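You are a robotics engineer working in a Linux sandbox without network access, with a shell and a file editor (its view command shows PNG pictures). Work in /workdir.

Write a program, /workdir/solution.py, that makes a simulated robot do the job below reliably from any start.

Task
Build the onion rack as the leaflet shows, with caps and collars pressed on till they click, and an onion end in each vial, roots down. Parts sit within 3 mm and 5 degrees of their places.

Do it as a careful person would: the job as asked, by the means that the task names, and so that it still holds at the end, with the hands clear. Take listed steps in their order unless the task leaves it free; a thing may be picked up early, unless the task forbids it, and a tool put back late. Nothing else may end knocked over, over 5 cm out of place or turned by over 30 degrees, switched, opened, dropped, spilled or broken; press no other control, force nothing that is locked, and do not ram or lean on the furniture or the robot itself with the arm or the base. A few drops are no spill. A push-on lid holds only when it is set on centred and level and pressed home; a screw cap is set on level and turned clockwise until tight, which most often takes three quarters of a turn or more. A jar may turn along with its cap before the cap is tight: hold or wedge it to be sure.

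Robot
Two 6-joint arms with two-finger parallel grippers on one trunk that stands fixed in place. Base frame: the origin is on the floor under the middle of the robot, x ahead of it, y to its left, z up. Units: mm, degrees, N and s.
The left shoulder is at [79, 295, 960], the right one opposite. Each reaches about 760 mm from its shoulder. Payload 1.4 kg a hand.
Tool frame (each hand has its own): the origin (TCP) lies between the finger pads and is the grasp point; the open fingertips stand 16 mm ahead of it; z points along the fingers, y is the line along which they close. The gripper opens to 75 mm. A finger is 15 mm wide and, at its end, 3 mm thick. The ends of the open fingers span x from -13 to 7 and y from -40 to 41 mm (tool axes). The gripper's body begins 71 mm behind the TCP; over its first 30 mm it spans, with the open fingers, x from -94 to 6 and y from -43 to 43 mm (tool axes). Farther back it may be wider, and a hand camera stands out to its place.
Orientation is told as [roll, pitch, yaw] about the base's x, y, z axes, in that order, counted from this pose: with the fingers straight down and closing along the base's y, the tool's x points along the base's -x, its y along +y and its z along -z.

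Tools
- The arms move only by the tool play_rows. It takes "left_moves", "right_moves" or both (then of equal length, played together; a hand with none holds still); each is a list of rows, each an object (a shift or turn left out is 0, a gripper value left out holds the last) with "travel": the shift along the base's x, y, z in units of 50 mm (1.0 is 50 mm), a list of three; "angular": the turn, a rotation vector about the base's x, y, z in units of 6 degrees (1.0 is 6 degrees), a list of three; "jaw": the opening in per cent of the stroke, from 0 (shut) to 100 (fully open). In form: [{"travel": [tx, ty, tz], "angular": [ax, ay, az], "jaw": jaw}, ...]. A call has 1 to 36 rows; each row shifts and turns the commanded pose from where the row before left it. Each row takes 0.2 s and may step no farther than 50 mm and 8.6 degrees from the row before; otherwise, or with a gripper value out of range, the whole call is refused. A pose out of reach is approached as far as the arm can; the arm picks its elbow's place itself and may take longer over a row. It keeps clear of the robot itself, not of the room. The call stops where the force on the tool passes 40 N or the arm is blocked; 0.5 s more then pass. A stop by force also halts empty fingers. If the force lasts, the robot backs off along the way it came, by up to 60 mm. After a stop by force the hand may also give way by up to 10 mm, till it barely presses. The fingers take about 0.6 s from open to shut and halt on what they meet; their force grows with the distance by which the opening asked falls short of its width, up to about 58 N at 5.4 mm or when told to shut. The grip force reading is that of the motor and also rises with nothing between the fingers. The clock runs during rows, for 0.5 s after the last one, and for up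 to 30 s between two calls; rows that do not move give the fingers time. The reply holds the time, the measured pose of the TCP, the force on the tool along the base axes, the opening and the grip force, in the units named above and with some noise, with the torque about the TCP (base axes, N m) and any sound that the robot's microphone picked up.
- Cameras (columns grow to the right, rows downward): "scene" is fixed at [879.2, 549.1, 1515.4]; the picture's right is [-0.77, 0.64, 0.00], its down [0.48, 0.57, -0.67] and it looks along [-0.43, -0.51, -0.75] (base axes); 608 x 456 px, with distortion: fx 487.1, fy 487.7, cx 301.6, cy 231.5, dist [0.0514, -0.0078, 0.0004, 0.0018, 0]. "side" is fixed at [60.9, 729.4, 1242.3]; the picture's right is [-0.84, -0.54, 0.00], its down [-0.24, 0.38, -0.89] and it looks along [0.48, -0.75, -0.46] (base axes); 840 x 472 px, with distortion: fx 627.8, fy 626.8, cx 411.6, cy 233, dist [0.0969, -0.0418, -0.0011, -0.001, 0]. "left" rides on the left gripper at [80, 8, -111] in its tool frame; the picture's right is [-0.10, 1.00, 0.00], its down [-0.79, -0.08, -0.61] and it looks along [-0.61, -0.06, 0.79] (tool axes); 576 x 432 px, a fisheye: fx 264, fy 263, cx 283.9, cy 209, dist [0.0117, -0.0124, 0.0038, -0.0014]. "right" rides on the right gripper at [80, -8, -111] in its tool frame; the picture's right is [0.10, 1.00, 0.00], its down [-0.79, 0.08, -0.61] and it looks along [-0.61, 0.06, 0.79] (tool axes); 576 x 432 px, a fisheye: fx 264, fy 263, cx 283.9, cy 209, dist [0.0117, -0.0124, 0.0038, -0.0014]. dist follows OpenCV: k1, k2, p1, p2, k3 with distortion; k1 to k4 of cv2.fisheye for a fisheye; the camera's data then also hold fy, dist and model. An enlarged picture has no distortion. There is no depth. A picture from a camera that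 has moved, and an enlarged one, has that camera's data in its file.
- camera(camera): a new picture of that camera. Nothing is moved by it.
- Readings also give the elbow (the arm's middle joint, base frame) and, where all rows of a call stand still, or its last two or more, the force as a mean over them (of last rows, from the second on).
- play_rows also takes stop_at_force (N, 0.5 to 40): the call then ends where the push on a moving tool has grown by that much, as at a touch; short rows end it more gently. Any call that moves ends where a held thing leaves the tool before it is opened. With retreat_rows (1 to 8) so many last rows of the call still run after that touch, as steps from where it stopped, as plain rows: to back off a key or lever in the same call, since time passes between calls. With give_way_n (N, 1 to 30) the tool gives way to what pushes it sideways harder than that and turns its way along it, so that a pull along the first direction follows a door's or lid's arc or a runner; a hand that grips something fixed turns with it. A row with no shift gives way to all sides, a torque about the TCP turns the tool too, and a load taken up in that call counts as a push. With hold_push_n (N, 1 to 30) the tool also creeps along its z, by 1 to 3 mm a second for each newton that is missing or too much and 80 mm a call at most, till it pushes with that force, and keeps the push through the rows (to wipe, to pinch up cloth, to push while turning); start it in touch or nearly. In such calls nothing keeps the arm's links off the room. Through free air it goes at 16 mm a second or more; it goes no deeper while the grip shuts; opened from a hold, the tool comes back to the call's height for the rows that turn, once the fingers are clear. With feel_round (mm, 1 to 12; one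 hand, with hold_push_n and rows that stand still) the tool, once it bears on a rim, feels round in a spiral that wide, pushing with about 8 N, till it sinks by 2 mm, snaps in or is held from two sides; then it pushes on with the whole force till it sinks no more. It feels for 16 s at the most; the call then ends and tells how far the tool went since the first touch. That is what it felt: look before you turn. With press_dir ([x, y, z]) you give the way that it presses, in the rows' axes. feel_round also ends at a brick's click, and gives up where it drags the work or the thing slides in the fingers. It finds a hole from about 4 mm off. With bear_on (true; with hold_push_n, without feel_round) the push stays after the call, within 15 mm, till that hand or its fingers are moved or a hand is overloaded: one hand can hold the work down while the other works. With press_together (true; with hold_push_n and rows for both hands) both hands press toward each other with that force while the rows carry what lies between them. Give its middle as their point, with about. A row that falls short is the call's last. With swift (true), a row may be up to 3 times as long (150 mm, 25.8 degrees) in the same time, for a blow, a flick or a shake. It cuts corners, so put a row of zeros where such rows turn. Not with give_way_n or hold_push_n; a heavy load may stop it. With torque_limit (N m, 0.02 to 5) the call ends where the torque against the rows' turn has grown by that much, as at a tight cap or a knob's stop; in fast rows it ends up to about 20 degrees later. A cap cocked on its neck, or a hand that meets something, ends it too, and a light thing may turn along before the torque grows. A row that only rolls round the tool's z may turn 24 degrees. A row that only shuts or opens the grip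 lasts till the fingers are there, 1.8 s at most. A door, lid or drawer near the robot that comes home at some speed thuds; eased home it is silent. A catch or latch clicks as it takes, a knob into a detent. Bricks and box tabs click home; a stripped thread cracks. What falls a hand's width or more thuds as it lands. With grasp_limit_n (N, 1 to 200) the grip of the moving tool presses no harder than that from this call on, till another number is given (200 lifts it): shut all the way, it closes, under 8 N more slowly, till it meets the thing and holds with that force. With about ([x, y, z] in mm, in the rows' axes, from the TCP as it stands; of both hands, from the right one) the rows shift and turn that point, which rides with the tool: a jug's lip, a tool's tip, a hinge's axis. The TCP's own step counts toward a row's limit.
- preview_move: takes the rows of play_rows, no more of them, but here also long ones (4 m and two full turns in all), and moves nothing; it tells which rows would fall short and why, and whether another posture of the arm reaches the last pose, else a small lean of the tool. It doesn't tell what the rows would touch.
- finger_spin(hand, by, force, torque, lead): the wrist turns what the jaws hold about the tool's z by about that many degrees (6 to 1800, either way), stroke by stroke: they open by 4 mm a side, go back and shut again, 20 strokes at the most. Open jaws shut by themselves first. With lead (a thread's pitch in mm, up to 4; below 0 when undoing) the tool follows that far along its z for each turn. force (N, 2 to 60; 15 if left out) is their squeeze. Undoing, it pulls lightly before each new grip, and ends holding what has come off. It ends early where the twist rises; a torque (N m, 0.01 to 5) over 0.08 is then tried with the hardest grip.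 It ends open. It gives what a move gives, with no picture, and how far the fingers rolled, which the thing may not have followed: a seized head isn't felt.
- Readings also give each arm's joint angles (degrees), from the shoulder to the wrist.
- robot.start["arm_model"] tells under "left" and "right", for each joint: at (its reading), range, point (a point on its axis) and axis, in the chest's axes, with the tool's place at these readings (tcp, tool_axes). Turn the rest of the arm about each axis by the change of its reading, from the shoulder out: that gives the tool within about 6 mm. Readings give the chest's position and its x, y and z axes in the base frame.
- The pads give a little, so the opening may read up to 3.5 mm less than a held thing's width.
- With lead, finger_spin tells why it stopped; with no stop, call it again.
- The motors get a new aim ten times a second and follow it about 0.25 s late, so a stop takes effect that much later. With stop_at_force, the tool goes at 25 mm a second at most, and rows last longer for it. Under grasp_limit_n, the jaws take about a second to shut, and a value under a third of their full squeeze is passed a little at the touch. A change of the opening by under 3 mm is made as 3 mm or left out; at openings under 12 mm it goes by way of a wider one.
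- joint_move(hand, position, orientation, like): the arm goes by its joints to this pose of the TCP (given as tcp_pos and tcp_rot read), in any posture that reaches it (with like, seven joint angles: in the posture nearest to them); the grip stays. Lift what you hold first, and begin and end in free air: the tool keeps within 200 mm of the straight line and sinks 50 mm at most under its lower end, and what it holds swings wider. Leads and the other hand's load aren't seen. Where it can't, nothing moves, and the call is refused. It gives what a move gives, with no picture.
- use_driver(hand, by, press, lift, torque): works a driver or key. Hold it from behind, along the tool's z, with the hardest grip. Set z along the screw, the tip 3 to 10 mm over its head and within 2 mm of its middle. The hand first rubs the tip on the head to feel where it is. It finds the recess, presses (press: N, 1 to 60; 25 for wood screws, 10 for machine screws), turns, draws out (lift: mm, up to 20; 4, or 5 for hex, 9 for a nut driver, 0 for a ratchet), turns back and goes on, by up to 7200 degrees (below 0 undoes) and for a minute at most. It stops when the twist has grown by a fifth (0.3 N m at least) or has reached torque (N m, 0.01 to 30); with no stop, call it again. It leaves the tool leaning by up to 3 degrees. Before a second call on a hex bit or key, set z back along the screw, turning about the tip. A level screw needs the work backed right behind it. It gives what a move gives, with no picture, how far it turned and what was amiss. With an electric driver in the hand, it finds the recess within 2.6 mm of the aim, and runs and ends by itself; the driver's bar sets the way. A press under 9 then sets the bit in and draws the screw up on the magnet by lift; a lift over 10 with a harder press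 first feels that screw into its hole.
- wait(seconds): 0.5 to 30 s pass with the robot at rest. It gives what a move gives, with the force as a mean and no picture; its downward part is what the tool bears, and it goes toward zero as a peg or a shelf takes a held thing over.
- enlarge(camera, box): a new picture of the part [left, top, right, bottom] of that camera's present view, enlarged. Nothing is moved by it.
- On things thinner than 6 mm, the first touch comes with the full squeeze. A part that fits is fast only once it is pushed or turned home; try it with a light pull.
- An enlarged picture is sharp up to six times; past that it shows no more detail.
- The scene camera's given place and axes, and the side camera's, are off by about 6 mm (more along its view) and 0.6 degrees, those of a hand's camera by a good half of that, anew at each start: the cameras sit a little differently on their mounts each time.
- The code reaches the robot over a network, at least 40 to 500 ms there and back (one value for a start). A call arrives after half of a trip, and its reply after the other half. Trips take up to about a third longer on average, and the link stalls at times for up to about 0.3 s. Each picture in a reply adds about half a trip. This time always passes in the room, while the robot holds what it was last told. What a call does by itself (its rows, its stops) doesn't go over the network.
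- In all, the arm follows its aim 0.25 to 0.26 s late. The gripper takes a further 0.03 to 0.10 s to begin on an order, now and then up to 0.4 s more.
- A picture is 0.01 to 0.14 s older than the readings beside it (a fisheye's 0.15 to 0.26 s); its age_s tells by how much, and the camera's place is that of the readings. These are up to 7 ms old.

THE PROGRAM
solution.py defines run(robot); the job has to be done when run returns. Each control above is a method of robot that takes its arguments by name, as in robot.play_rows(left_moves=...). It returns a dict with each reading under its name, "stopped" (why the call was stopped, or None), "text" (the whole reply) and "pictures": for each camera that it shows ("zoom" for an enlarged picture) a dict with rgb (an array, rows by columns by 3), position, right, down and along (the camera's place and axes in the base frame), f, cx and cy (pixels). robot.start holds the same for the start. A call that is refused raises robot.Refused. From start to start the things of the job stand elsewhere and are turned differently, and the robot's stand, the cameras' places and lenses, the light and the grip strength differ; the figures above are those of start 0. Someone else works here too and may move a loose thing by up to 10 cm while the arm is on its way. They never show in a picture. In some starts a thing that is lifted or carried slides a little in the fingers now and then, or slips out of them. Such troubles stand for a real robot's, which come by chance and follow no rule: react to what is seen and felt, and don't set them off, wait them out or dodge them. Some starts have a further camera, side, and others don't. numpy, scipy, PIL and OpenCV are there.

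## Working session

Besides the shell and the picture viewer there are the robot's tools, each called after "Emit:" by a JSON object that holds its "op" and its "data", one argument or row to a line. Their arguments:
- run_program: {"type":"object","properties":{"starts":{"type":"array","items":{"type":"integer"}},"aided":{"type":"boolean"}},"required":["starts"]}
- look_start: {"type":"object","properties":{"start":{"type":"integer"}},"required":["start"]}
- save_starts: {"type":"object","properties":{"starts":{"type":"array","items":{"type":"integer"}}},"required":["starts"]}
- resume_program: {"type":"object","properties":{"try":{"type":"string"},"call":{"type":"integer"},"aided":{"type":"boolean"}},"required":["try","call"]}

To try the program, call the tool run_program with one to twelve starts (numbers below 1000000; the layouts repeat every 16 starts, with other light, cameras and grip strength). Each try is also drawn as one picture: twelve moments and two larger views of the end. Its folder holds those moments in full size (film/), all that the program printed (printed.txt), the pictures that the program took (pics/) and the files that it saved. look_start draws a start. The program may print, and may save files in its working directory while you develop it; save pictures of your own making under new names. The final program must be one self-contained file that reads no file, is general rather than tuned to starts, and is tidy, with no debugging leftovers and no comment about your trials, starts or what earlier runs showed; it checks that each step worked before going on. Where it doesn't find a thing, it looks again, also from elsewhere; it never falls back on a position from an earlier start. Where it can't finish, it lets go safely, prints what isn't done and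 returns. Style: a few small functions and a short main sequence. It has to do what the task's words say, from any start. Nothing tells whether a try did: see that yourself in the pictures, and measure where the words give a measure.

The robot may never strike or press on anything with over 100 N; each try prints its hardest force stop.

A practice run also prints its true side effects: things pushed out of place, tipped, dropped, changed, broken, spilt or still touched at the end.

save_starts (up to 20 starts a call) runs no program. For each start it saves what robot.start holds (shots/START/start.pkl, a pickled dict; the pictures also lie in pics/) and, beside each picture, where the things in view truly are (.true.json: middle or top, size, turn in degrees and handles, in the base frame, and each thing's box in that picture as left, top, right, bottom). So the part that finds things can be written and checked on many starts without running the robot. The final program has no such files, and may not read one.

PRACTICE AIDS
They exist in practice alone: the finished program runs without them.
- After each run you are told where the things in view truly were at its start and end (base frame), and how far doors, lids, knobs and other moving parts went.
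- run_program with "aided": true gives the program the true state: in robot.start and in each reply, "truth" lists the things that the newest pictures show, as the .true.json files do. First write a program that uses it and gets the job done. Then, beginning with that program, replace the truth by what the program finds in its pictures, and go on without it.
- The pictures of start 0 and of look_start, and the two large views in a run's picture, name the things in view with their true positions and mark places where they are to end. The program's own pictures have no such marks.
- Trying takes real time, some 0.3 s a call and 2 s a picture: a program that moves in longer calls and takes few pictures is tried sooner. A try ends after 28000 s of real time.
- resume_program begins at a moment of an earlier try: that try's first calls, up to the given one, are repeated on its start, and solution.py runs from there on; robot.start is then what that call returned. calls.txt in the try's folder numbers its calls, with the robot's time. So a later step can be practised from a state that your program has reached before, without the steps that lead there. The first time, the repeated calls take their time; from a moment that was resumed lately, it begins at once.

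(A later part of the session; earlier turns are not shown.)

Emit:
{"op": "run_program", "data": {
  "starts": [48,64,66,67,69,71,74,75,76,77,78,79],
  "aided": true
}}

```text
start 48: the program ran to its end; ended at 1167 s after 507 calls; force stops 0; side effects: none; picture: runs/023_start48/film.png
truly, at the start (base frame, mm): slate base middle [530.0, -42.0, 754.0], turned -85.0 degrees; square post middle [412.0, 254.0, 780.0], turned -178.0 degrees; square post middle [413.0, -72.0, 780.0], turned -63.0 degrees; vial rail middle [686.0, 41.0, 758.0], turned -96.0 degrees; growing vial middle [402.0, 308.0, 784.0], turned -152.0 degrees; green onion end middle [566.0, -310.0, 759.0], turned -66.0 degrees; growing vial middle [415.0, 102.0, 784.0], turned -112.0 degrees; green onion end middle [583.0, -347.0, 759.0], turned -66.0 degrees; growing vial middle [594.0, 347.0, 784.0], turned -93.0 degrees; green onion end middle [600.0, -383.0, 759.0], turned -66.0 degrees; growing vial middle [523.0, 196.0, 784.0], turned 36.0 degrees; green onion end middle [616.0, -420.0, 759.0], turned -66.0 degrees; post cap middle [508.0, 300.0, 749.0], turned -124.0 degrees; post cap middle [772.0, 239.0, 749.0], turned -21.0 degrees; vial collar middle [419.0, -3.0, 749.0], turned -123.0 degrees; vial collar middle [429.0, -215.0, 749.0], turned -176.0 degrees
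truly, at the end (base frame, mm): slate base middle [530.0, -42.0, 754.0], turned -85.0 degrees; square post middle [518.0, 89.0, 794.0], turned -175.0 degrees; square post middle [541.0, -173.0, 794.0], turned -85.0 degrees; vial rail middle [717.0, 26.0, 754.0], turned -111.0 degrees; growing vial middle [402.0, 308.0, 784.0], turned -152.0 degrees; green onion end middle [566.0, -310.0, 759.0], turned -66.0 degrees; growing vial middle [415.0, 102.0, 784.0], turned -112.0 degrees; green onion end middle [583.0, -347.0, 759.0], turned -66.0 degrees; growing vial middle [594.0, 347.0, 784.0], turned -93.0 degrees; green onion end middle [600.0, -383.0, 759.0], turned -66.0 degrees; growing vial middle [523.0, 196.0, 784.0], turned 36.0 degrees; green onion end middle [616.0, -420.0, 759.0], turned -66.0 degrees; post cap middle [508.0, 300.0, 749.0], turned -124.0 degrees; post cap middle [772.0, 239.0, 749.0], turned -21.0 degrees; vial collar middle [419.0, -3.0, 749.0], turned -123.0 degrees; vial collar middle [429.0, -215.0, 749.0], turned -176.0 degrees
Looking again: the fingers did not close properly on the rail.
Looking again: the fingers did not close properly on the rail.
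Looking again: the fingers did not close properly on the rail.
Looking again: the fingers did not close properly on the rail.
Looking again: the fingers did not close properly on the rail.
Looking again: the fingers did not close properly on the rail.
Looking again: the fingers did not close properly on the rail.
Looking again: the rail cannot be gripped as planned.
Looking again: the rail cannot be gripped as planned.
Not done, because not every rail could be put in. Still to be put in: 1 x rail, 2 x cap, 4 x vial, 4 x collar, 4 x onion.

start 64: the program ran to its end; ended at 1187 s after 521 calls; force stops 0; side effects: none; picture: runs/023_start64/film.png
truly, at the start (base frame, mm): slate base middle [530.0, -42.0, 754.0], turned -85.0 degrees; square post middle [412.0, 254.0, 780.0], turned -178.0 degrees; square post middle [413.0, -72.0, 780.0], turned -63.0 degrees; vial rail middle [686.0, 41.0, 758.0], turned -96.0 degrees; growing vial middle [402.0, 308.0, 784.0], turned -152.0 degrees; green onion end middle [566.0, -310.0, 759.0], turned -66.0 degrees; growing vial middle [415.0, 102.0, 784.0], turned -112.0 degrees; green onion end middle [583.0, -347.0, 759.0], turned -66.0 degrees; growing vial middle [594.0, 347.0, 784.0], turned -93.0 degrees; green onion end middle [600.0, -383.0, 759.0], turned -66.0 degrees; growing vial middle [523.0, 196.0, 784.0], turned 36.0 degrees; green onion end middle [616.0, -420.0, 759.0], turned -66.0 degrees; post cap middle [508.0, 300.0, 749.0], turned -124.0 degrees; post cap middle [772.0, 239.0, 749.0], turned -21.0 degrees; vial collar middle [419.0, -3.0, 749.0], turned -123.0 degrees; vial collar middle [429.0, -215.0, 749.0], turned -176.0 degrees
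truly, at the end (base frame, mm): slate base middle [530.0, -42.0, 754.0], turned -85.0 degrees; square post middle [519.0, 89.0, 794.0], turned -85.0 degrees; square post middle [542.0, -173.0, 794.0], turned -85.0 degrees; vial rail middle [699.0, 18.0, 758.0], turned -120.0 degrees; growing vial middle [402.0, 308.0, 784.0], turned -152.0 degrees; green onion end middle [566.0, -310.0, 759.0], turned -66.0 degrees; growing vial middle [415.0, 102.0, 784.0], turned -112.0 degrees; green onion end middle [583.0, -347.0, 759.0], turned -66.0 degrees; growing vial middle [594.0, 347.0, 784.0], turned -93.0 degrees; green onion end middle [600.0, -383.0, 759.0], turned -66.0 degrees; growing vial middle [523.0, 196.0, 784.0], turned 36.0 degrees; green onion end middle [616.0, -420.0, 759.0], turned -66.0 degrees; post cap middle [508.0, 300.0, 749.0], turned -124.0 degrees; post cap middle [772.0, 239.0, 749.0], turned -21.0 degrees; vial collar middle [419.0, -3.0, 749.0], turned -123.0 degrees; vial collar middle [429.0, -215.0, 749.0], turned -176.0 degrees
Looking again: the fingers did not close properly on the rail.
Looking again: the fingers did not close properly on the rail.
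Looking again: the fingers did not close properly on the rail.
Looking again: the fingers did not close properly on the rail.
Looking again: the fingers did not close properly on the rail.
Looking again: the fingers did not close properly on the rail.
Looking again: the fingers did not close properly on the rail.
Looking again: the fingers did not close properly on the rail.
Looking again: the fingers did not close properly on the rail.
Not done, because not every rail could be put in. Still to be put in: 1 x rail, 2 x cap, 4 x vial, 4 x collar, 4 x onion.

start 66: the program ran to its end; ended at 993 s after 477 calls; force stops 0; side effects: none; picture: runs/023_start66/film.png
truly, at the start (base frame, mm): slate base middle [457.0, -144.0, 754.0], turned 85.0 degrees; square post middle [415.0, 171.0, 780.0], turned -16.0 degrees; square post middle [657.0, 204.0, 780.0], turned 155.0 degrees; vial rail middle [574.0, -146.0, 758.0], turned -96.0 degrees; growing vial middle [377.0, 249.0, 784.0], turned 163.0 degrees; green onion end middle [553.0, -363.0, 759.0], turned -75.0 degrees; growing vial middle [486.0, 166.0, 784.0], turned -72.0 degrees; green onion end middle [564.0, -402.0, 759.0], turned -75.0 degrees; growing vial middle [525.0, 241.0, 784.0], turned -104.0 degrees; green onion end middle [574.0, -441.0, 759.0], turned -75.0 degrees; growing vial middle [399.0, 74.0, 784.0], turned -79.0 degrees; green onion end middle [584.0, -479.0, 759.0], turned -75.0 degrees; post cap middle [660.0, 130.0, 749.0], turned 124.0 degrees; post cap middle [556.0, 64.0, 749.0], turned -47.0 degrees; vial collar middle [335.0, -198.0, 749.0], turned -135.0 degrees; vial collar middle [307.0, -380.0, 749.0], turned 105.0 degrees
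truly, at the end (base frame, mm): slate base middle [457.0, -144.0, 754.0], turned 85.0 degrees; square post middle [469.0, -13.0, 794.0], turned -5.0 degrees; square post middle [445.0, -276.0, 794.0], turned 85.0 degrees; vial rail middle [457.0, -144.0, 818.0], turned -95.0 degrees; growing vial middle [449.0, -228.0, 798.0], turned 139.0 degrees; green onion end middle [463.0, -61.0, 827.0], turned -93.0 degrees; growing vial middle [459.0, -117.0, 798.0], turned -110.0 degrees; green onion end middle [457.0, -115.0, 826.0], turned -100.0 degrees; growing vial middle [465.0, -61.0, 798.0], turned -151.0 degrees; green onion end middle [452.0, -172.0, 826.0], turned -108.0 degrees; growing vial middle [455.0, -172.0, 798.0], turned -115.0 degrees; green onion end middle [449.0, -227.0, 827.0], turned -148.0 degrees; post cap middle [445.0, -276.0, 833.0], turned 73.0 degrees; post cap middle [469.0, -13.0, 833.0], turned -61.0 degrees; vial collar middle [465.0, -61.0, 845.0], turned -121.0 degrees; vial collar middle [455.0, -172.0, 845.0], turned 162.0 degrees
The rack is built.

start 67: the program ran to its end; ended at 1155 s after 573 calls; force stops 0; side effects: none; picture: runs/023_start67/film.png
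truly, at the start (base frame, mm): slate base middle [483.0, -128.0, 754.0], turned -92.0 degrees; square post middle [401.0, -80.0, 780.0], turned 170.0 degrees; square post middle [650.0, 217.0, 780.0], turned 99.0 degrees; vial rail middle [611.0, -86.0, 758.0], turned 94.0 degrees; growing vial middle [351.0, 276.0, 784.0], turned -133.0 degrees; green onion end middle [588.0, -384.0, 759.0], turned -91.0 degrees; growing vial middle [355.0, 56.0, 784.0], turned -64.0 degrees; green onion end middle [587.0, -424.0, 759.0], turned -91.0 degrees; growing vial middle [390.0, 163.0, 784.0], turned 159.0 degrees; green onion end middle [586.0, -464.0, 759.0], turned -91.0 degrees; growing vial middle [452.0, 159.0, 784.0], turned 176.0 degrees; green onion end middle [585.0, -504.0, 759.0], turned -91.0 degrees; post cap middle [523.0, 117.0, 749.0], turned 87.0 degrees; post cap middle [707.0, 156.0, 749.0], turned 95.0 degrees; vial collar middle [474.0, -534.0, 749.0], turned -103.0 degrees; vial collar middle [461.0, -407.0, 749.0], turned -41.0 degrees
truly, at the end (base frame, mm): slate base middle [483.0, -128.0, 754.0], turned -92.0 degrees; square post middle [479.0, -259.0, 794.0], turned 178.0 degrees; square post middle [488.0, 5.0, 794.0], turned 88.0 degrees; vial rail middle [483.0, -127.0, 818.0], turned 88.0 degrees; growing vial middle [481.0, -211.0, 798.0], turned 169.0 degrees; green onion end middle [481.0, -154.0, 827.0], turned -145.0 degrees; growing vial middle [484.0, -100.0, 798.0], turned -83.0 degrees; green onion end middle [485.0, -102.0, 827.0], turned -135.0 degrees; growing vial middle [483.0, -156.0, 798.0], turned 145.0 degrees; green onion end middle [489.0, -45.0, 827.0], turned -146.0 degrees; growing vial middle [487.0, -43.0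, 798.0], turned 156.0 degrees; green onion end middle [482.0, -213.0, 827.0], turned -136.0 degrees; post cap middle [488.0, 5.0, 833.0], turned 97.0 degrees; post cap middle [479.0, -259.0, 833.0], turned 52.0 degrees; vial collar middle [484.0, -99.0, 845.0], turned -47.0 degrees; vial collar middle [481.0, -211.0, 845.0], turned -12.0 degrees
Looking again: the rail is not in the hand as it was gripped.
The rack is built.

start 69: the program ran to its end; ended at 1078 s after 503 calls; force stops 0; side effects: none; picture: runs/023_start69/film.png
truly, at the start (base frame, mm): slate base middle [553.0, -55.0, 754.0], turned -96.0 degrees; square post middle [365.0, 12.0, 780.0], turned -158.0 degrees; square post middle [401.0, 169.0, 780.0], turned -149.0 degrees; vial rail middle [669.0, -17.0, 758.0], turned -86.0 degrees; growing vial middle [433.0, 358.0, 784.0], turned -54.0 degrees; green onion end middle [588.0, -259.0, 759.0], turned -90.0 degrees; growing vial middle [457.0, 268.0, 784.0], turned -100.0 degrees; green onion end middle [588.0, -299.0, 759.0], turned -90.0 degrees; growing vial middle [530.0, 283.0, 784.0], turned -86.0 degrees; green onion end middle [588.0, -339.0, 759.0], turned -90.0 degrees; growing vial middle [624.0, 252.0, 784.0], turned 49.0 degrees; green onion end middle [588.0, -379.0, 759.0], turned -90.0 degrees; post cap middle [550.0, 173.0, 749.0], turned -147.0 degrees; post cap middle [616.0, 178.0, 749.0], turned -44.0 degrees; vial collar middle [443.0, -176.0, 749.0], turned -137.0 degrees; vial collar middle [629.0, -486.0, 749.0], turned -112.0 degrees
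truly, at the end (base frame, mm): slate base middle [553.0, -55.0, 754.0], turned -96.0 degrees; square post middle [539.0, -186.0, 794.0], turned 174.0 degrees; square post middle [567.0, 76.0, 794.0], turned -96.0 degrees; vial rail middle [553.0, -56.0, 818.0], turned -96.0 degrees; growing vial middle [544.0, -139.0, 798.0], turned -68.0 degrees; green onion end middle [545.0, -137.0, 826.0], turned -82.0 degrees; growing vial middle [551.0, -83.0, 798.0], turned -128.0 degrees; green onion end middle [563.0, 27.0, 826.0], turned -70.0 degrees; growing vial middle [562.0, 29.0, 798.0], turned -120.0 degrees; green onion end middle [557.0, -26.0, 826.0], turned -82.0 degrees; growing vial middle [557.0, -27.0, 798.0], turned 20.0 degrees; green onion end middle [551.0, -83.0, 826.0], turned -83.0 degrees; post cap middle [567.0, 76.0, 833.0], turned -162.0 degrees; post cap middle [539.0, -186.0, 833.0], turned -78.0 degrees; vial collar middle [557.0, -27.0, 845.0], turned -113.0 degrees; vial collar middle [562.0, 29.0, 845.0], turned -29.0 degrees
The rack is built.

start 71: the program ran to its end; ended at 929 s after 466 calls; force stops 0; side effects: none; picture: runs/023_start71/film.png
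truly, at the start (base frame, mm): slate base middle [459.0, 18.0, 754.0], turned -100.0 degrees; square post middle [303.0, 427.0, 780.0], turned 152.0 degrees; square post middle [408.0, 214.0, 780.0], turned -46.0 degrees; vial rail middle [589.0, 1.0, 758.0], turned -83.0 degrees; growing vial middle [350.0, 266.0, 784.0], turned -59.0 degrees; green onion end middle [538.0, -209.0, 759.0], turned -90.0 degrees; growing vial middle [427.0, 294.0, 784.0], turned -64.0 degrees; green onion end middle [538.0, -249.0, 759.0], turned -90.0 degrees; growing vial middle [489.0, 414.0, 784.0], turned -113.0 degrees; green onion end middle [538.0, -289.0, 759.0], turned -90.0 degrees; growing vial middle [636.0, 208.0, 784.0], turned 46.0 degrees; green onion end middle [538.0, -329.0, 759.0], turned -90.0 degrees; post cap middle [554.0, 214.0, 749.0], turned 92.0 degrees; post cap middle [705.0, 283.0, 749.0], turned 160.0 degrees; vial collar middle [387.0, -403.0, 749.0], turned -17.0 degrees; vial collar middle [366.0, -263.0, 749.0], turned -101.0 degrees
truly, at the end (base frame, mm): slate base middle [458.0, 18.0, 754.0], turned -100.0 degrees; square post middle [436.0, -112.0, 794.0], turned 170.0 degrees; square post middle [481.0, 148.0, 794.0], turned -10.0 degrees; vial rail middle [458.0, 17.0, 818.0], turned -100.0 degrees; growing vial middle [464.0, 46.0, 798.0], turned -65.0 degrees; green onion end middle [446.0, -65.0, 826.0], turned -159.0 degrees; growing vial middle [473.0, 100.0, 798.0], turned -106.0 degrees; green onion end middle [455.0, -11.0, 827.0], turned -129.0 degrees; growing vial middle [454.0, -10.0, 798.0], turned -160.0 degrees; green onion end middle [475.0, 98.0, 827.0], turned -103.0 degrees; growing vial middle [444.0, -65.0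, 798.0], turned 0.0 degrees; green onion end middle [461.0, 46.0, 827.0], turned -114.0 degrees; post cap middle [481.0, 148.0, 833.0], turned 72.0 degrees; post cap middle [436.0, -112.0, 833.0], turned 121.0 degrees; vial collar middle [444.0, -65.0, 845.0], turned 22.0 degrees; vial collar middle [454.0, -10.0, 845.0], turned -64.0 degrees
Looking again: the onion is not where it was seen.
The rack is built.

start 74: the program ran to its end; ended at 932 s after 491 calls; force stops 0; side effects: none; picture: runs/023_start74/film.png
truly, at the start (base frame, mm): slate base middle [451.0, -95.0, 754.0], turned -83.0 degrees; square post middle [292.0, 75.0, 780.0], turned 53.0 degrees; square post middle [559.0, 318.0, 780.0], turned -117.0 degrees; vial rail middle [567.0, -69.0, 758.0], turned -88.0 degrees; growing vial middle [306.0, 292.0, 784.0], turned -32.0 degrees; green onion end middle [433.0, -353.0, 759.0], turned -83.0 degrees; growing vial middle [348.0, 100.0, 784.0], turned -55.0 degrees; green onion end middle [438.0, -392.0, 759.0], turned -83.0 degrees; growing vial middle [519.0, 263.0, 784.0], turned 27.0 degrees; green onion end middle [444.0, -432.0, 759.0], turned -83.0 degrees; growing vial middle [429.0, 157.0, 784.0], turned -22.0 degrees; green onion end middle [449.0, -472.0, 759.0], turned -83.0 degrees; post cap middle [467.0, 104.0, 749.0], turned -8.0 degrees; post cap middle [597.0, 206.0, 749.0], turned 153.0 degrees; vial collar middle [319.0, -383.0, 749.0], turned -90.0 degrees; vial collar middle [272.0, -44.0, 749.0], turned -106.0 degrees
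truly, at the end (base frame, mm): slate base middle [451.0, -95.0, 754.0], turned -83.0 degrees; square post middle [468.0, -226.0, 794.0], turned 7.0 degrees; square post middle [435.0, 36.0, 794.0], turned -83.0 degrees; vial rail middle [452.0, -95.0, 818.0], turned -83.0 degrees; growing vial middle [462.0, -178.0, 798.0], turned -57.0 degrees; green onion end middle [442.0, -10.0, 826.0], turned -27.0 degrees; growing vial middle [454.0, -122.0, 798.0], turned -96.0 degrees; green onion end middle [450.0, -65.0, 827.0], turned -100.0 degrees; growing vial middle [448.0, -67.0, 798.0], turned -4.0 degrees; green onion end middle [454.0, -121.0, 826.0], turned -120.0 degrees; growing vial middle [441.0, -11.0, 798.0], turned -49.0 degrees; green onion end middle [462.0, -178.0, 827.0], turned -31.0 degrees; post cap middle [468.0, -226.0, 833.0], turned -111.0 degrees; post cap middle [435.0, 36.0, 833.0], turned 130.0 degrees; vial collar middle [462.0, -178.0, 845.0], turned -60.0 degrees; vial collar middle [441.0, -11.0, 845.0], turned -89.0 degrees
The rack is built.

start 75: the program ran to its end; ended at 881 s after 419 calls; force stops 0; side effects: none; picture: runs/023_start75/film.png
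truly, at the start (base frame, mm): slate base middle [396.0, 55.0, 754.0], turned 108.0 degrees; square post middle [552.0, 11.0, 780.0], turned 16.0 degrees; square post middle [610.0, 358.0, 780.0], turned 147.0 degrees; vial rail middle [617.0, -30.0, 758.0], turned -90.0 degrees; growing vial middle [328.0, 341.0, 784.0], turned 146.0 degrees; green onion end middle [477.0, -223.0, 759.0], turned -100.0 degrees; growing vial middle [406.0, 276.0, 784.0], turned -113.0 degrees; green onion end middle [470.0, -262.0, 759.0], turned -100.0 degrees; growing vial middle [483.0, 363.0, 784.0], turned -64.0 degrees; green onion end middle [464.0, -302.0, 759.0], turned -100.0 degrees; growing vial middle [530.0, 220.0, 784.0], turned -88.0 degrees; green onion end middle [457.0, -341.0, 759.0], turned -100.0 degrees; post cap middle [604.0, 251.0, 749.0], turned -119.0 degrees; post cap middle [537.0, 164.0, 749.0], turned 100.0 degrees; vial collar middle [340.0, -289.0, 749.0], turned -154.0 degrees; vial collar middle [431.0, -456.0, 749.0], turned 166.0 degrees
truly, at the end (base frame, mm): slate base middle [396.0, 55.0, 754.0], turned 108.0 degrees; square post middle [437.0, -71.0, 794.0], turned 18.0 degrees; square post middle [356.0, 180.0, 794.0], turned -162.0 degrees; vial rail middle [396.0, 54.0, 818.0], turned -72.0 degrees; growing vial middle [388.0, 81.0, 798.0], turned 104.0 degrees; green onion end middle [421.0, -24.0, 826.0], turned -117.0 degrees; growing vial middle [370.0, 135.0, 798.0], turned -148.0 degrees; green onion end middle [407.0, 27.0, 827.0], turned -112.0 degrees; growing vial middle [405.0, 28.0, 798.0], turned -121.0 degrees; green onion end middle [387.0, 82.0, 826.0], turned -76.0 degrees; growing vial middle [422.0, -25.0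, 798.0], turned -118.0 degrees; green onion end middle [372.0, 133.0, 826.0], turned -38.0 degrees; post cap middle [437.0, -71.0, 833.0], turned -161.0 degrees; post cap middle [356.0, 180.0, 833.0], turned 129.0 degrees; vial collar middle [370.0, 135.0, 845.0], turned -40.0 degrees; vial collar middle [388.0, 81.0, 845.0], turned -129.0 degrees
The rack is built.

start 76: the program ran to its end; ended at 867 s after 432 calls; force stops 0; side effects: none; picture: runs/023_start76/film.png
truly, at the start (base frame, mm): slate base middle [506.0, -56.0, 754.0], turned -88.0 degrees; square post middle [418.0, -6.0, 780.0], turned 107.0 degrees; square post middle [502.0, 235.0, 780.0], turned -7.0 degrees; vial rail middle [622.0, -103.0, 758.0], turned -87.0 degrees; growing vial middle [350.0, 284.0, 784.0], turned -72.0 degrees; green onion end middle [454.0, -295.0, 759.0], turned -69.0 degrees; growing vial middle [387.0, 176.0, 784.0], turned -87.0 degrees; green onion end middle [469.0, -332.0, 759.0], turned -69.0 degrees; growing vial middle [472.0, 294.0, 784.0], turned -67.0 degrees; green onion end middle [484.0, -370.0, 759.0], turned -69.0 degrees; growing vial middle [495.0, 167.0, 784.0], turned 152.0 degrees; green onion end middle [498.0, -407.0, 759.0], turned -69.0 degrees; post cap middle [558.0, 135.0, 749.0], turned 157.0 degrees; post cap middle [634.0, 118.0, 749.0], turned -161.0 degrees; vial collar middle [346.0, -30.0, 749.0], turned -88.0 degrees; vial collar middle [654.0, -374.0, 749.0], turned 135.0 degrees
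truly, at the end (base frame, mm): slate base middle [506.0, -56.0, 754.0], turned -88.0 degrees; square post middle [511.0, -188.0, 794.0], turned 92.0 degrees; square post middle [501.0, 75.0, 794.0], turned 2.0 degrees; vial rail middle [505.0, -57.0, 818.0], turned -88.0 degrees; growing vial middle [509.0, -140.0, 798.0], turned -95.0 degrees; green onion end middle [507.0, -27.0, 826.0], turned -69.0 degrees; growing vial middle [507.0, -85.0, 798.0], turned -117.0 degrees; green onion end middle [504.0, 30.0, 827.0], turned -60.0 degrees; growing vial middle [505.0, -28.0, 798.0], turned -113.0 degrees; green onion end middle [510.0, -85.0, 827.0], turned -38.0 degrees; growing vial middle [503.0, 28.0, 798.0], turned 137.0 degrees; green onion end middle [510.0, -141.0, 826.0], turned -62.0 degrees; post cap middle [501.0, 75.0, 833.0], turned 119.0 degrees; post cap middle [511.0, -188.0, 833.0], turned -168.0 degrees; vial collar middle [503.0, 28.0, 845.0], turned -64.0 degrees; vial collar middle [505.0, -28.0, 845.0], turned 176.0 degrees
The rack is built.

start 77: the program ran to its end; ended at 846 s after 353 calls; force stops 0; side effects: none; picture: runs/023_start77/film.png
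truly, at the start (base frame, mm): slate base middle [514.0, -100.0, 754.0], turned 78.0 degrees; square post middle [570.0, 195.0, 780.0], turned -35.0 degrees; square post middle [674.0, 234.0, 780.0], turned 151.0 degrees; vial rail middle [671.0, -71.0, 758.0], turned -90.0 degrees; growing vial middle [395.0, 320.0, 784.0], turned -87.0 degrees; green onion end middle [552.0, -335.0, 759.0], turned -96.0 degrees; growing vial middle [497.0, 116.0, 784.0], turned -60.0 degrees; green onion end middle [548.0, -374.0, 759.0], turned -96.0 degrees; growing vial middle [481.0, 268.0, 784.0], turned -176.0 degrees; green onion end middle [544.0, -414.0, 759.0], turned -96.0 degrees; growing vial middle [500.0, 208.0, 784.0], turned 67.0 degrees; green onion end middle [540.0, -454.0, 759.0], turned -96.0 degrees; post cap middle [650.0, 168.0, 749.0], turned -51.0 degrees; post cap middle [634.0, 115.0, 749.0], turned 92.0 degrees; vial collar middle [426.0, -460.0, 749.0], turned -14.0 degrees; vial collar middle [392.0, -235.0, 749.0], turned 102.0 degrees
truly, at the end (base frame, mm): slate base middle [514.0, -100.0, 754.0], turned 78.0 degrees; square post middle [541.0, 28.0, 794.0], turned -12.0 degrees; square post middle [486.0, -230.0, 794.0], turned 169.0 degrees; vial rail middle [729.0, -75.0, 746.0], turned -97.0 degrees; growing vial middle [395.0, 320.0, 784.0], turned -87.0 degrees; green onion end middle [552.0, -335.0, 759.0], turned -96.0 degrees; growing vial middle [497.0, 116.0, 784.0], turned -60.0 degrees; green onion end middle [548.0, -374.0, 759.0], turned -96.0 degrees; growing vial middle [481.0, 268.0, 784.0], turned -176.0 degrees; green onion end middle [544.0, -414.0, 759.0], turned -96.0 degrees; growing vial middle [500.0, 208.0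, 784.0], turned 67.0 degrees; green onion end middle [540.0, -454.0, 759.0], turned -96.0 degrees; post cap middle [650.0, 168.0, 749.0], turned -51.0 degrees; post cap middle [634.0, 115.0, 749.0], turned 92.0 degrees; vial collar middle [426.0, -460.0, 749.0], turned -14.0 degrees; vial collar middle [392.0, -235.0, 749.0], turned 102.0 degrees
Looking again: the rail slipped out of the fingers.
Looking again: no hand can take the next rail to its place.
Looking again: no hand can take the next rail to its place.
Looking again: no hand can take the next rail to its place.
Looking again: no hand can take the next rail to its place.
Looking again: no hand can take the next rail to its place.
Looking again: no hand can take the next rail to its place.
Looking again: no hand can take the next rail to its place.
Looking again: no hand can take the next rail to its place.
Not done, because not every rail could be put in. Still to be put in: 1 x rail, 2 x cap, 4 x vial, 4 x collar, 4 x onion.

start 78: the program ran to its end; ended at 1053 s after 492 calls; force stops 0; side effects: none; picture: runs/023_start78/film.png
truly, at the start (base frame, mm): slate base middle [462.0, -95.0, 754.0], turned 95.0 degrees; square post middle [527.0, 219.0, 780.0], turned -2.0 degrees; square post middle [368.0, 40.0, 780.0], turned 171.0 degrees; vial rail middle [638.0, -103.0, 758.0], turned -89.0 degrees; growing vial middle [356.0, 310.0, 784.0], turned 100.0 degrees; green onion end middle [524.0, -336.0, 759.0], turned -124.0 degrees; growing vial middle [335.0, 125.0, 784.0], turned -64.0 degrees; green onion end middle [502.0, -369.0, 759.0], turned -124.0 degrees; growing vial middle [385.0, 247.0, 784.0], turned -82.0 degrees; green onion end middle [480.0,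 -402.0, 759.0], turned -124.0 degrees; growing vial middle [497.0, 124.0, 784.0], turned -168.0 degrees; green onion end middle [457.0, -436.0, 759.0], turned -124.0 degrees; post cap middle [544.0, 115.0, 749.0], turned 90.0 degrees; post cap middle [635.0, 148.0, 749.0], turned 133.0 degrees; vial collar middle [349.0, -241.0, 749.0], turned 19.0 degrees; vial collar middle [325.0, -486.0, 749.0], turned 158.0 degrees
truly, at the end (base frame, mm): slate base middle [462.0, -95.0, 754.0], turned 95.0 degrees; square post middle [450.0, 36.0, 794.0], turned 5.0 degrees; square post middle [475.0, -226.0, 794.0], turned 95.0 degrees; vial rail middle [462.0, -95.0, 818.0], turned -85.0 degrees; growing vial middle [470.0, -179.0, 798.0], turned 30.0 degrees; green onion end middle [469.0, -177.0, 827.0], turned -39.0 degrees; growing vial middle [460.0, -67.0, 798.0], turned -93.0 degrees; green onion end middle [464.0, -122.0, 826.0], turned -137.0 degrees; growing vial middle [465.0, -122.0, 798.0], turned -102.0 degrees; green onion end middle [461.0, -65.0, 826.0], turned -117.0 degrees; growing vial middle [455.0, -11.0, 798.0], turned 171.0 degrees; green onion end middle [457.0, -10.0, 827.0], turned -114.0 degrees; post cap middle [475.0, -226.0, 833.0], turned 35.0 degrees; post cap middle [450.0, 36.0, 833.0], turned 118.0 degrees; vial collar middle [465.0, -122.0, 845.0], turned 46.0 degrees; vial collar middle [470.0, -179.0, 845.0], turned -155.0 degrees
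Looking again: the rail slipped out of the fingers.
The rack is built.

start 79: the program ran to its end; ended at 960 s after 500 calls; force stops 0; side effects: none; picture: runs/023_start79/film.png
truly, at the start (base frame, mm): slate base middle [449.0, -111.0, 754.0], turned 77.0 degrees; square post middle [351.0, 92.0, 780.0], turned 55.0 degrees; square post middle [615.0, 199.0, 780.0], turned 76.0 degrees; vial rail middle [625.0, -96.0, 758.0], turned -92.0 degrees; growing vial middle [360.0, 248.0, 784.0], turned 162.0 degrees; green onion end middle [540.0, -391.0, 759.0], turned -79.0 degrees; growing vial middle [394.0, 183.0, 784.0], turned -104.0 degrees; green onion end middle [548.0, -430.0, 759.0], turned -79.0 degrees; growing vial middle [517.0, 233.0, 784.0], turned -60.0 degrees; green onion end middle [556.0, -470.0, 759.0], turned -79.0 degrees; growing vial middle [464.0, 146.0, 784.0], turned -70.0 degrees; green onion end middle [565.0, -509.0, 759.0], turned -79.0 degrees; post cap middle [630.0, 108.0, 749.0], turned 34.0 degrees; post cap middle [560.0, 70.0, 749.0], turned 113.0 degrees; vial collar middle [419.0, -535.0, 749.0], turned 55.0 degrees; vial collar middle [364.0, -369.0, 749.0], turned -68.0 degrees
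truly, at the end (base frame, mm): slate base middle [449.0, -111.0, 754.0], turned 77.0 degrees; square post middle [419.0, -239.0, 794.0], turned -13.0 degrees; square post middle [479.0, 18.0, 794.0], turned 77.0 degrees; vial rail middle [449.0, -110.0, 818.0], turned -103.0 degrees; growing vial middle [430.0, -193.0, 798.0], turned 133.0 degrees; green onion end middle [465.0, -29.0, 827.0], turned -92.0 degrees; growing vial middle [443.0, -139.0, 798.0], turned -134.0 degrees; green onion end middle [458.0, -84.0, 827.0], turned -102.0 degrees; growing vial middle [456.0, -84.0, 798.0], turned -79.0 degrees; green onion end middle [441.0, -140.0, 827.0], turned -100.0 degrees; growing vial middle [467.0, -29.0, 798.0], turned -73.0 degrees; green onion end middle [430.0, -191.0, 827.0], turned -151.0 degrees; post cap middle [419.0, -239.0, 833.0], turned 12.0 degrees; post cap middle [479.0, 18.0, 833.0], turned 89.0 degrees; vial collar middle [443.0, -138.0, 845.0], turned 109.0 degrees; vial collar middle [430.0, -193.0, 845.0], turned -32.0 degrees
Looking again: the rack is not where it was seen.
The rack is built.
```

```bash
cd /workdir && rm -rf old/src_f && cp -r src old/src_f; cd dev; export OMP_NUM_THREADS=1 OPENBLAS_NUM_THREADS=1; python3 summ.py 023 | cut -c1-200; cat t37.py
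```

```text
== start48
103 rail l p42>42 !112:the_fingers_did_not_close_properly
153 rail l p45>45 !163:the_fingers_did_not_close_properly
204 rail l p48>48 !214:the_fingers_did_not_close_properly
255 rail l p48>48 !265:the_fingers_did_not_close_properly
306 rail l p51>51 !316:the_fingers_did_not_close_properly
357 rail l p54>54 !367:the_fingers_did_not_close_properly
408 rail l p54>54 !418:the_fingers_did_not_close_properly
459 rail l p54>54 !462:the_rail_cannot_be_gripped_as_plan
503 rail l p54>54 !506:the_rail_cannot_be_gripped_as_plan !506:not_every_rail_could_be_put_in
== start64
103 rail l p42>42 !112:the_fingers_did_not_close_properly
153 rail l p45>45 !163:the_fingers_did_not_close_properly
204 rail l p48>48 !214:the_fingers_did_not_close_properly
255 rail l p51>51 !265:the_fingers_did_not_close_properly
306 rail l p51>51 !316:the_fingers_did_not_close_properly
357 rail l p54>54 !367:the_fingers_did_not_close_properly
408 rail l p54>54 !418:the_fingers_did_not_close_properly
459 rail l p54>54 !469:the_fingers_did_not_close_properly
510 rail l p54>54 !520:the_fingers_did_not_close_properly !520:not_every_rail_could_be_put_in
== start66
103 rail r p18>18 pk.88 g26 s.79/.85(-0,-0,-0;0) E!17.7 s.78/.78(-1,-0,0;1) E S ok.87
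259 collar r p15>15 pk.77 g32 s.69/.73() E!6.6 s.69/.75() E P
289 collar r p15>15 pk.78 g32 s.70/.78() E!6.9 s.67/.78() E P
340 collar r p6>6 pk.80 g32 s.73/.65(0,-1,1;8) E!5.5 s.72/.63(-1,-1,0;9) E P
== start67
103 rail r p27>27 pk.90 g29 !114:the_rail_is_not_in_the_hand_as_it_ s.38/.38(-0,2,-5;4) down(13,-3,0;0)
152 rail r p6>6 pk.93 g22 s.87/.91(-0,1,0;1) E!21.2 s.86/.85(0,0,-0;1) E S ok.93
202 cap l p54>54 pk.80 g22 s.98/.67(-2,3,1;0) E!8.2 s.97/.64(0,1,1;1) E P
356 collar l p27>27 pk.73 g32 s.75/.73(-4,-54,-20;0) E!5.3 s.76/.62(-5,-53,-22;0) E P
== start69
146 cap l p54>54 pk.78 g22 s.99/.55(-2,3,-1;0) E!8.9 s.99/.62(-1,2,-1;1) E P
320 collar r p42>42 pk.81 g32 s.84/.77(1,-0,-1;9) E!7.7 s.83/.74(-0,-0,-1;9) E P
== start71
225 vial l p3>3 pk.90 g31 s.83/.75(0,0,0;8) E S!11.8 s.76/.72(-2,1,1;8) E S ok.94
410 onion r* p15>15 !412:the_onion_is_not_where_it_was_seen
== start74
225 vial l p24>24 pk.87 g30 s.76/.70(-2,2,0;7) E S!11.7 s.72/.79(-2,3,-1;11) E S ok.95
280 collar r p15>15 pk.77 g32 s.70/.77() E!6.2 s.71/.77() E!8.0 s.69/.77() E P
361 collar r p6>6 pk.78 g32 s.71/.66(1,1,-1;7) E!7.8 s.68/.57(2,1,-2;10) E!8.3 s.71/.65(1,1,-1;7) E P
== start75
== start76
187 vial l p24>24 pk.86 g30 s.72/.72(-2,0,1;8) E S!12.1 s.73/.68(-1,1,0;9) E S ok.93
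== start77
103 rail r p36>36 !112:stopped_in_row_8_(right_hand):_the !112:the_rail_slipped_out_of_the_finger !142:no_hand_can_take_the_next_rail_to_ !172:no_hand_can_take_the_next_rail_to_ !202:no_hand_can_take_
== start78
103 rail r p33>33 pk.84 g27 !113:stopped_in_row_5_(right_hand):_the !113:the_rail_slipped_out_of_the_finger
== start79
167 vial l p18>18 pk.87 g30 !177:the_rack_is_not_where_it_was_seen s.78/.40(-5,2,-0;7) down(-2,0,0;0)
"""rail picks: how far rail and hand move (forward, up) in the last descent and on closing"""
import sys,re,glob,os,numpy as np
from fits import records
for d in sorted(sum((glob.glob('/workdir/runs/%s*'%k) for k in sys.argv[1:]),[])):
    key=os.path.basename(d); C=[]; kind=None
    for n,name,kw,r in records(key):
        if name=='note' and kw.get('text','').startswith('PLAN'):
            kind=kw['text'].split()[1]; p=re.search(r'pitch (\S+)>',kw['text']).group(1)
            if kind=='cap': break
        if name=='play_rows':
            s='left' if 'left_moves' in kw else 'right'; T=[t for t in r['truth'] if 'rail' in t['name']]
            C.append((np.array(r[s+'_tcp_pos']),T and np.array(T[0]['centre']),T and T[0]['tilt']))
            if 'grasp_limit_n' in kw and kind=='rail':
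                f=lambda v:'%+.0f,%+.0f'%(v[0],v[2])
                print(key[-2:],'p'+p,'descent hand',f(C[-2][0]-C[-3][0]),'rail',f(C[-2][1]-C[-4][1]),'| close hand',f(C[-1][0]-C[-2][0]),'rail',f(C[-1][1]-C[-2][1]),'tilt',C[-1][2],'gap',r[s+'_finger_gap'])
```

```bash
cd /workdir; ls; ls src dev old; wc -l src/*
```

```text
__pycache__
build.sh
cases
dev
lib_truth.py
mont.py
old
pics
runs
shots
solution.py
src
start0
dev:
bench_check.py
bench_pick.py
bench_sight.py
cal1.py
cal2.py
cal_004_start0.pkl
cal_004_start4.pkl
cam0.py
cases.py
dbg.py
exp1.py
exp10.py
exp11.py
exp2.py
exp3.py
exp4.py
exp5.py
exp6.py
exp7.py
exp8.py
exp9.py
exp_onion.py
find.py
fit0.py
fits.py
hooks.py
kin.py
lib.py
load.py
logger.py
mkcases.py
mksight.py
plot.py
says.py
summ.py
sy.py
t1.py
t10.py
t11.py
t12.py
t13.py
t14.py
t15.py
t16.py
t17.py
t18.py
t19.py
t2.py
t20.py
t21.py
t22.py
t23.py
t24.py
t25.py
t26.py
t27.py
t28.py
t29.py
t3.py
t30.py
t31.py
t32.py
t33.py
t34.py
t35.py
t36.py
t37.py
t38.py
t39.py
t4.py
t40.py
t41.py
t42.py
t43.py
t44.py
t45.py
t46.py
t47.py
t5.py
t6.py
t7.py
t8.py
t9.py
t_cal.py
t_plan.py
t_stock.py
t_views.py
tips.pkl
track.py

old:
src_a
src_b
src_c
src_d
src_e
src_f

src:
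1_geometry.py
2_parts.py
3_vision.py
4_arm.py
5_plan.py
6_find.py
7_survey.py
8_handle.py
9_job.py
   96 src/1_geometry.py
  153 src/2_parts.py
  183 src/3_vision.py
  246 src/4_arm.py
  166 src/5_plan.py
  203 src/6_find.py
  163 src/7_survey.py
  228 src/8_handle.py
   87 src/9_job.py
 1525 total
```

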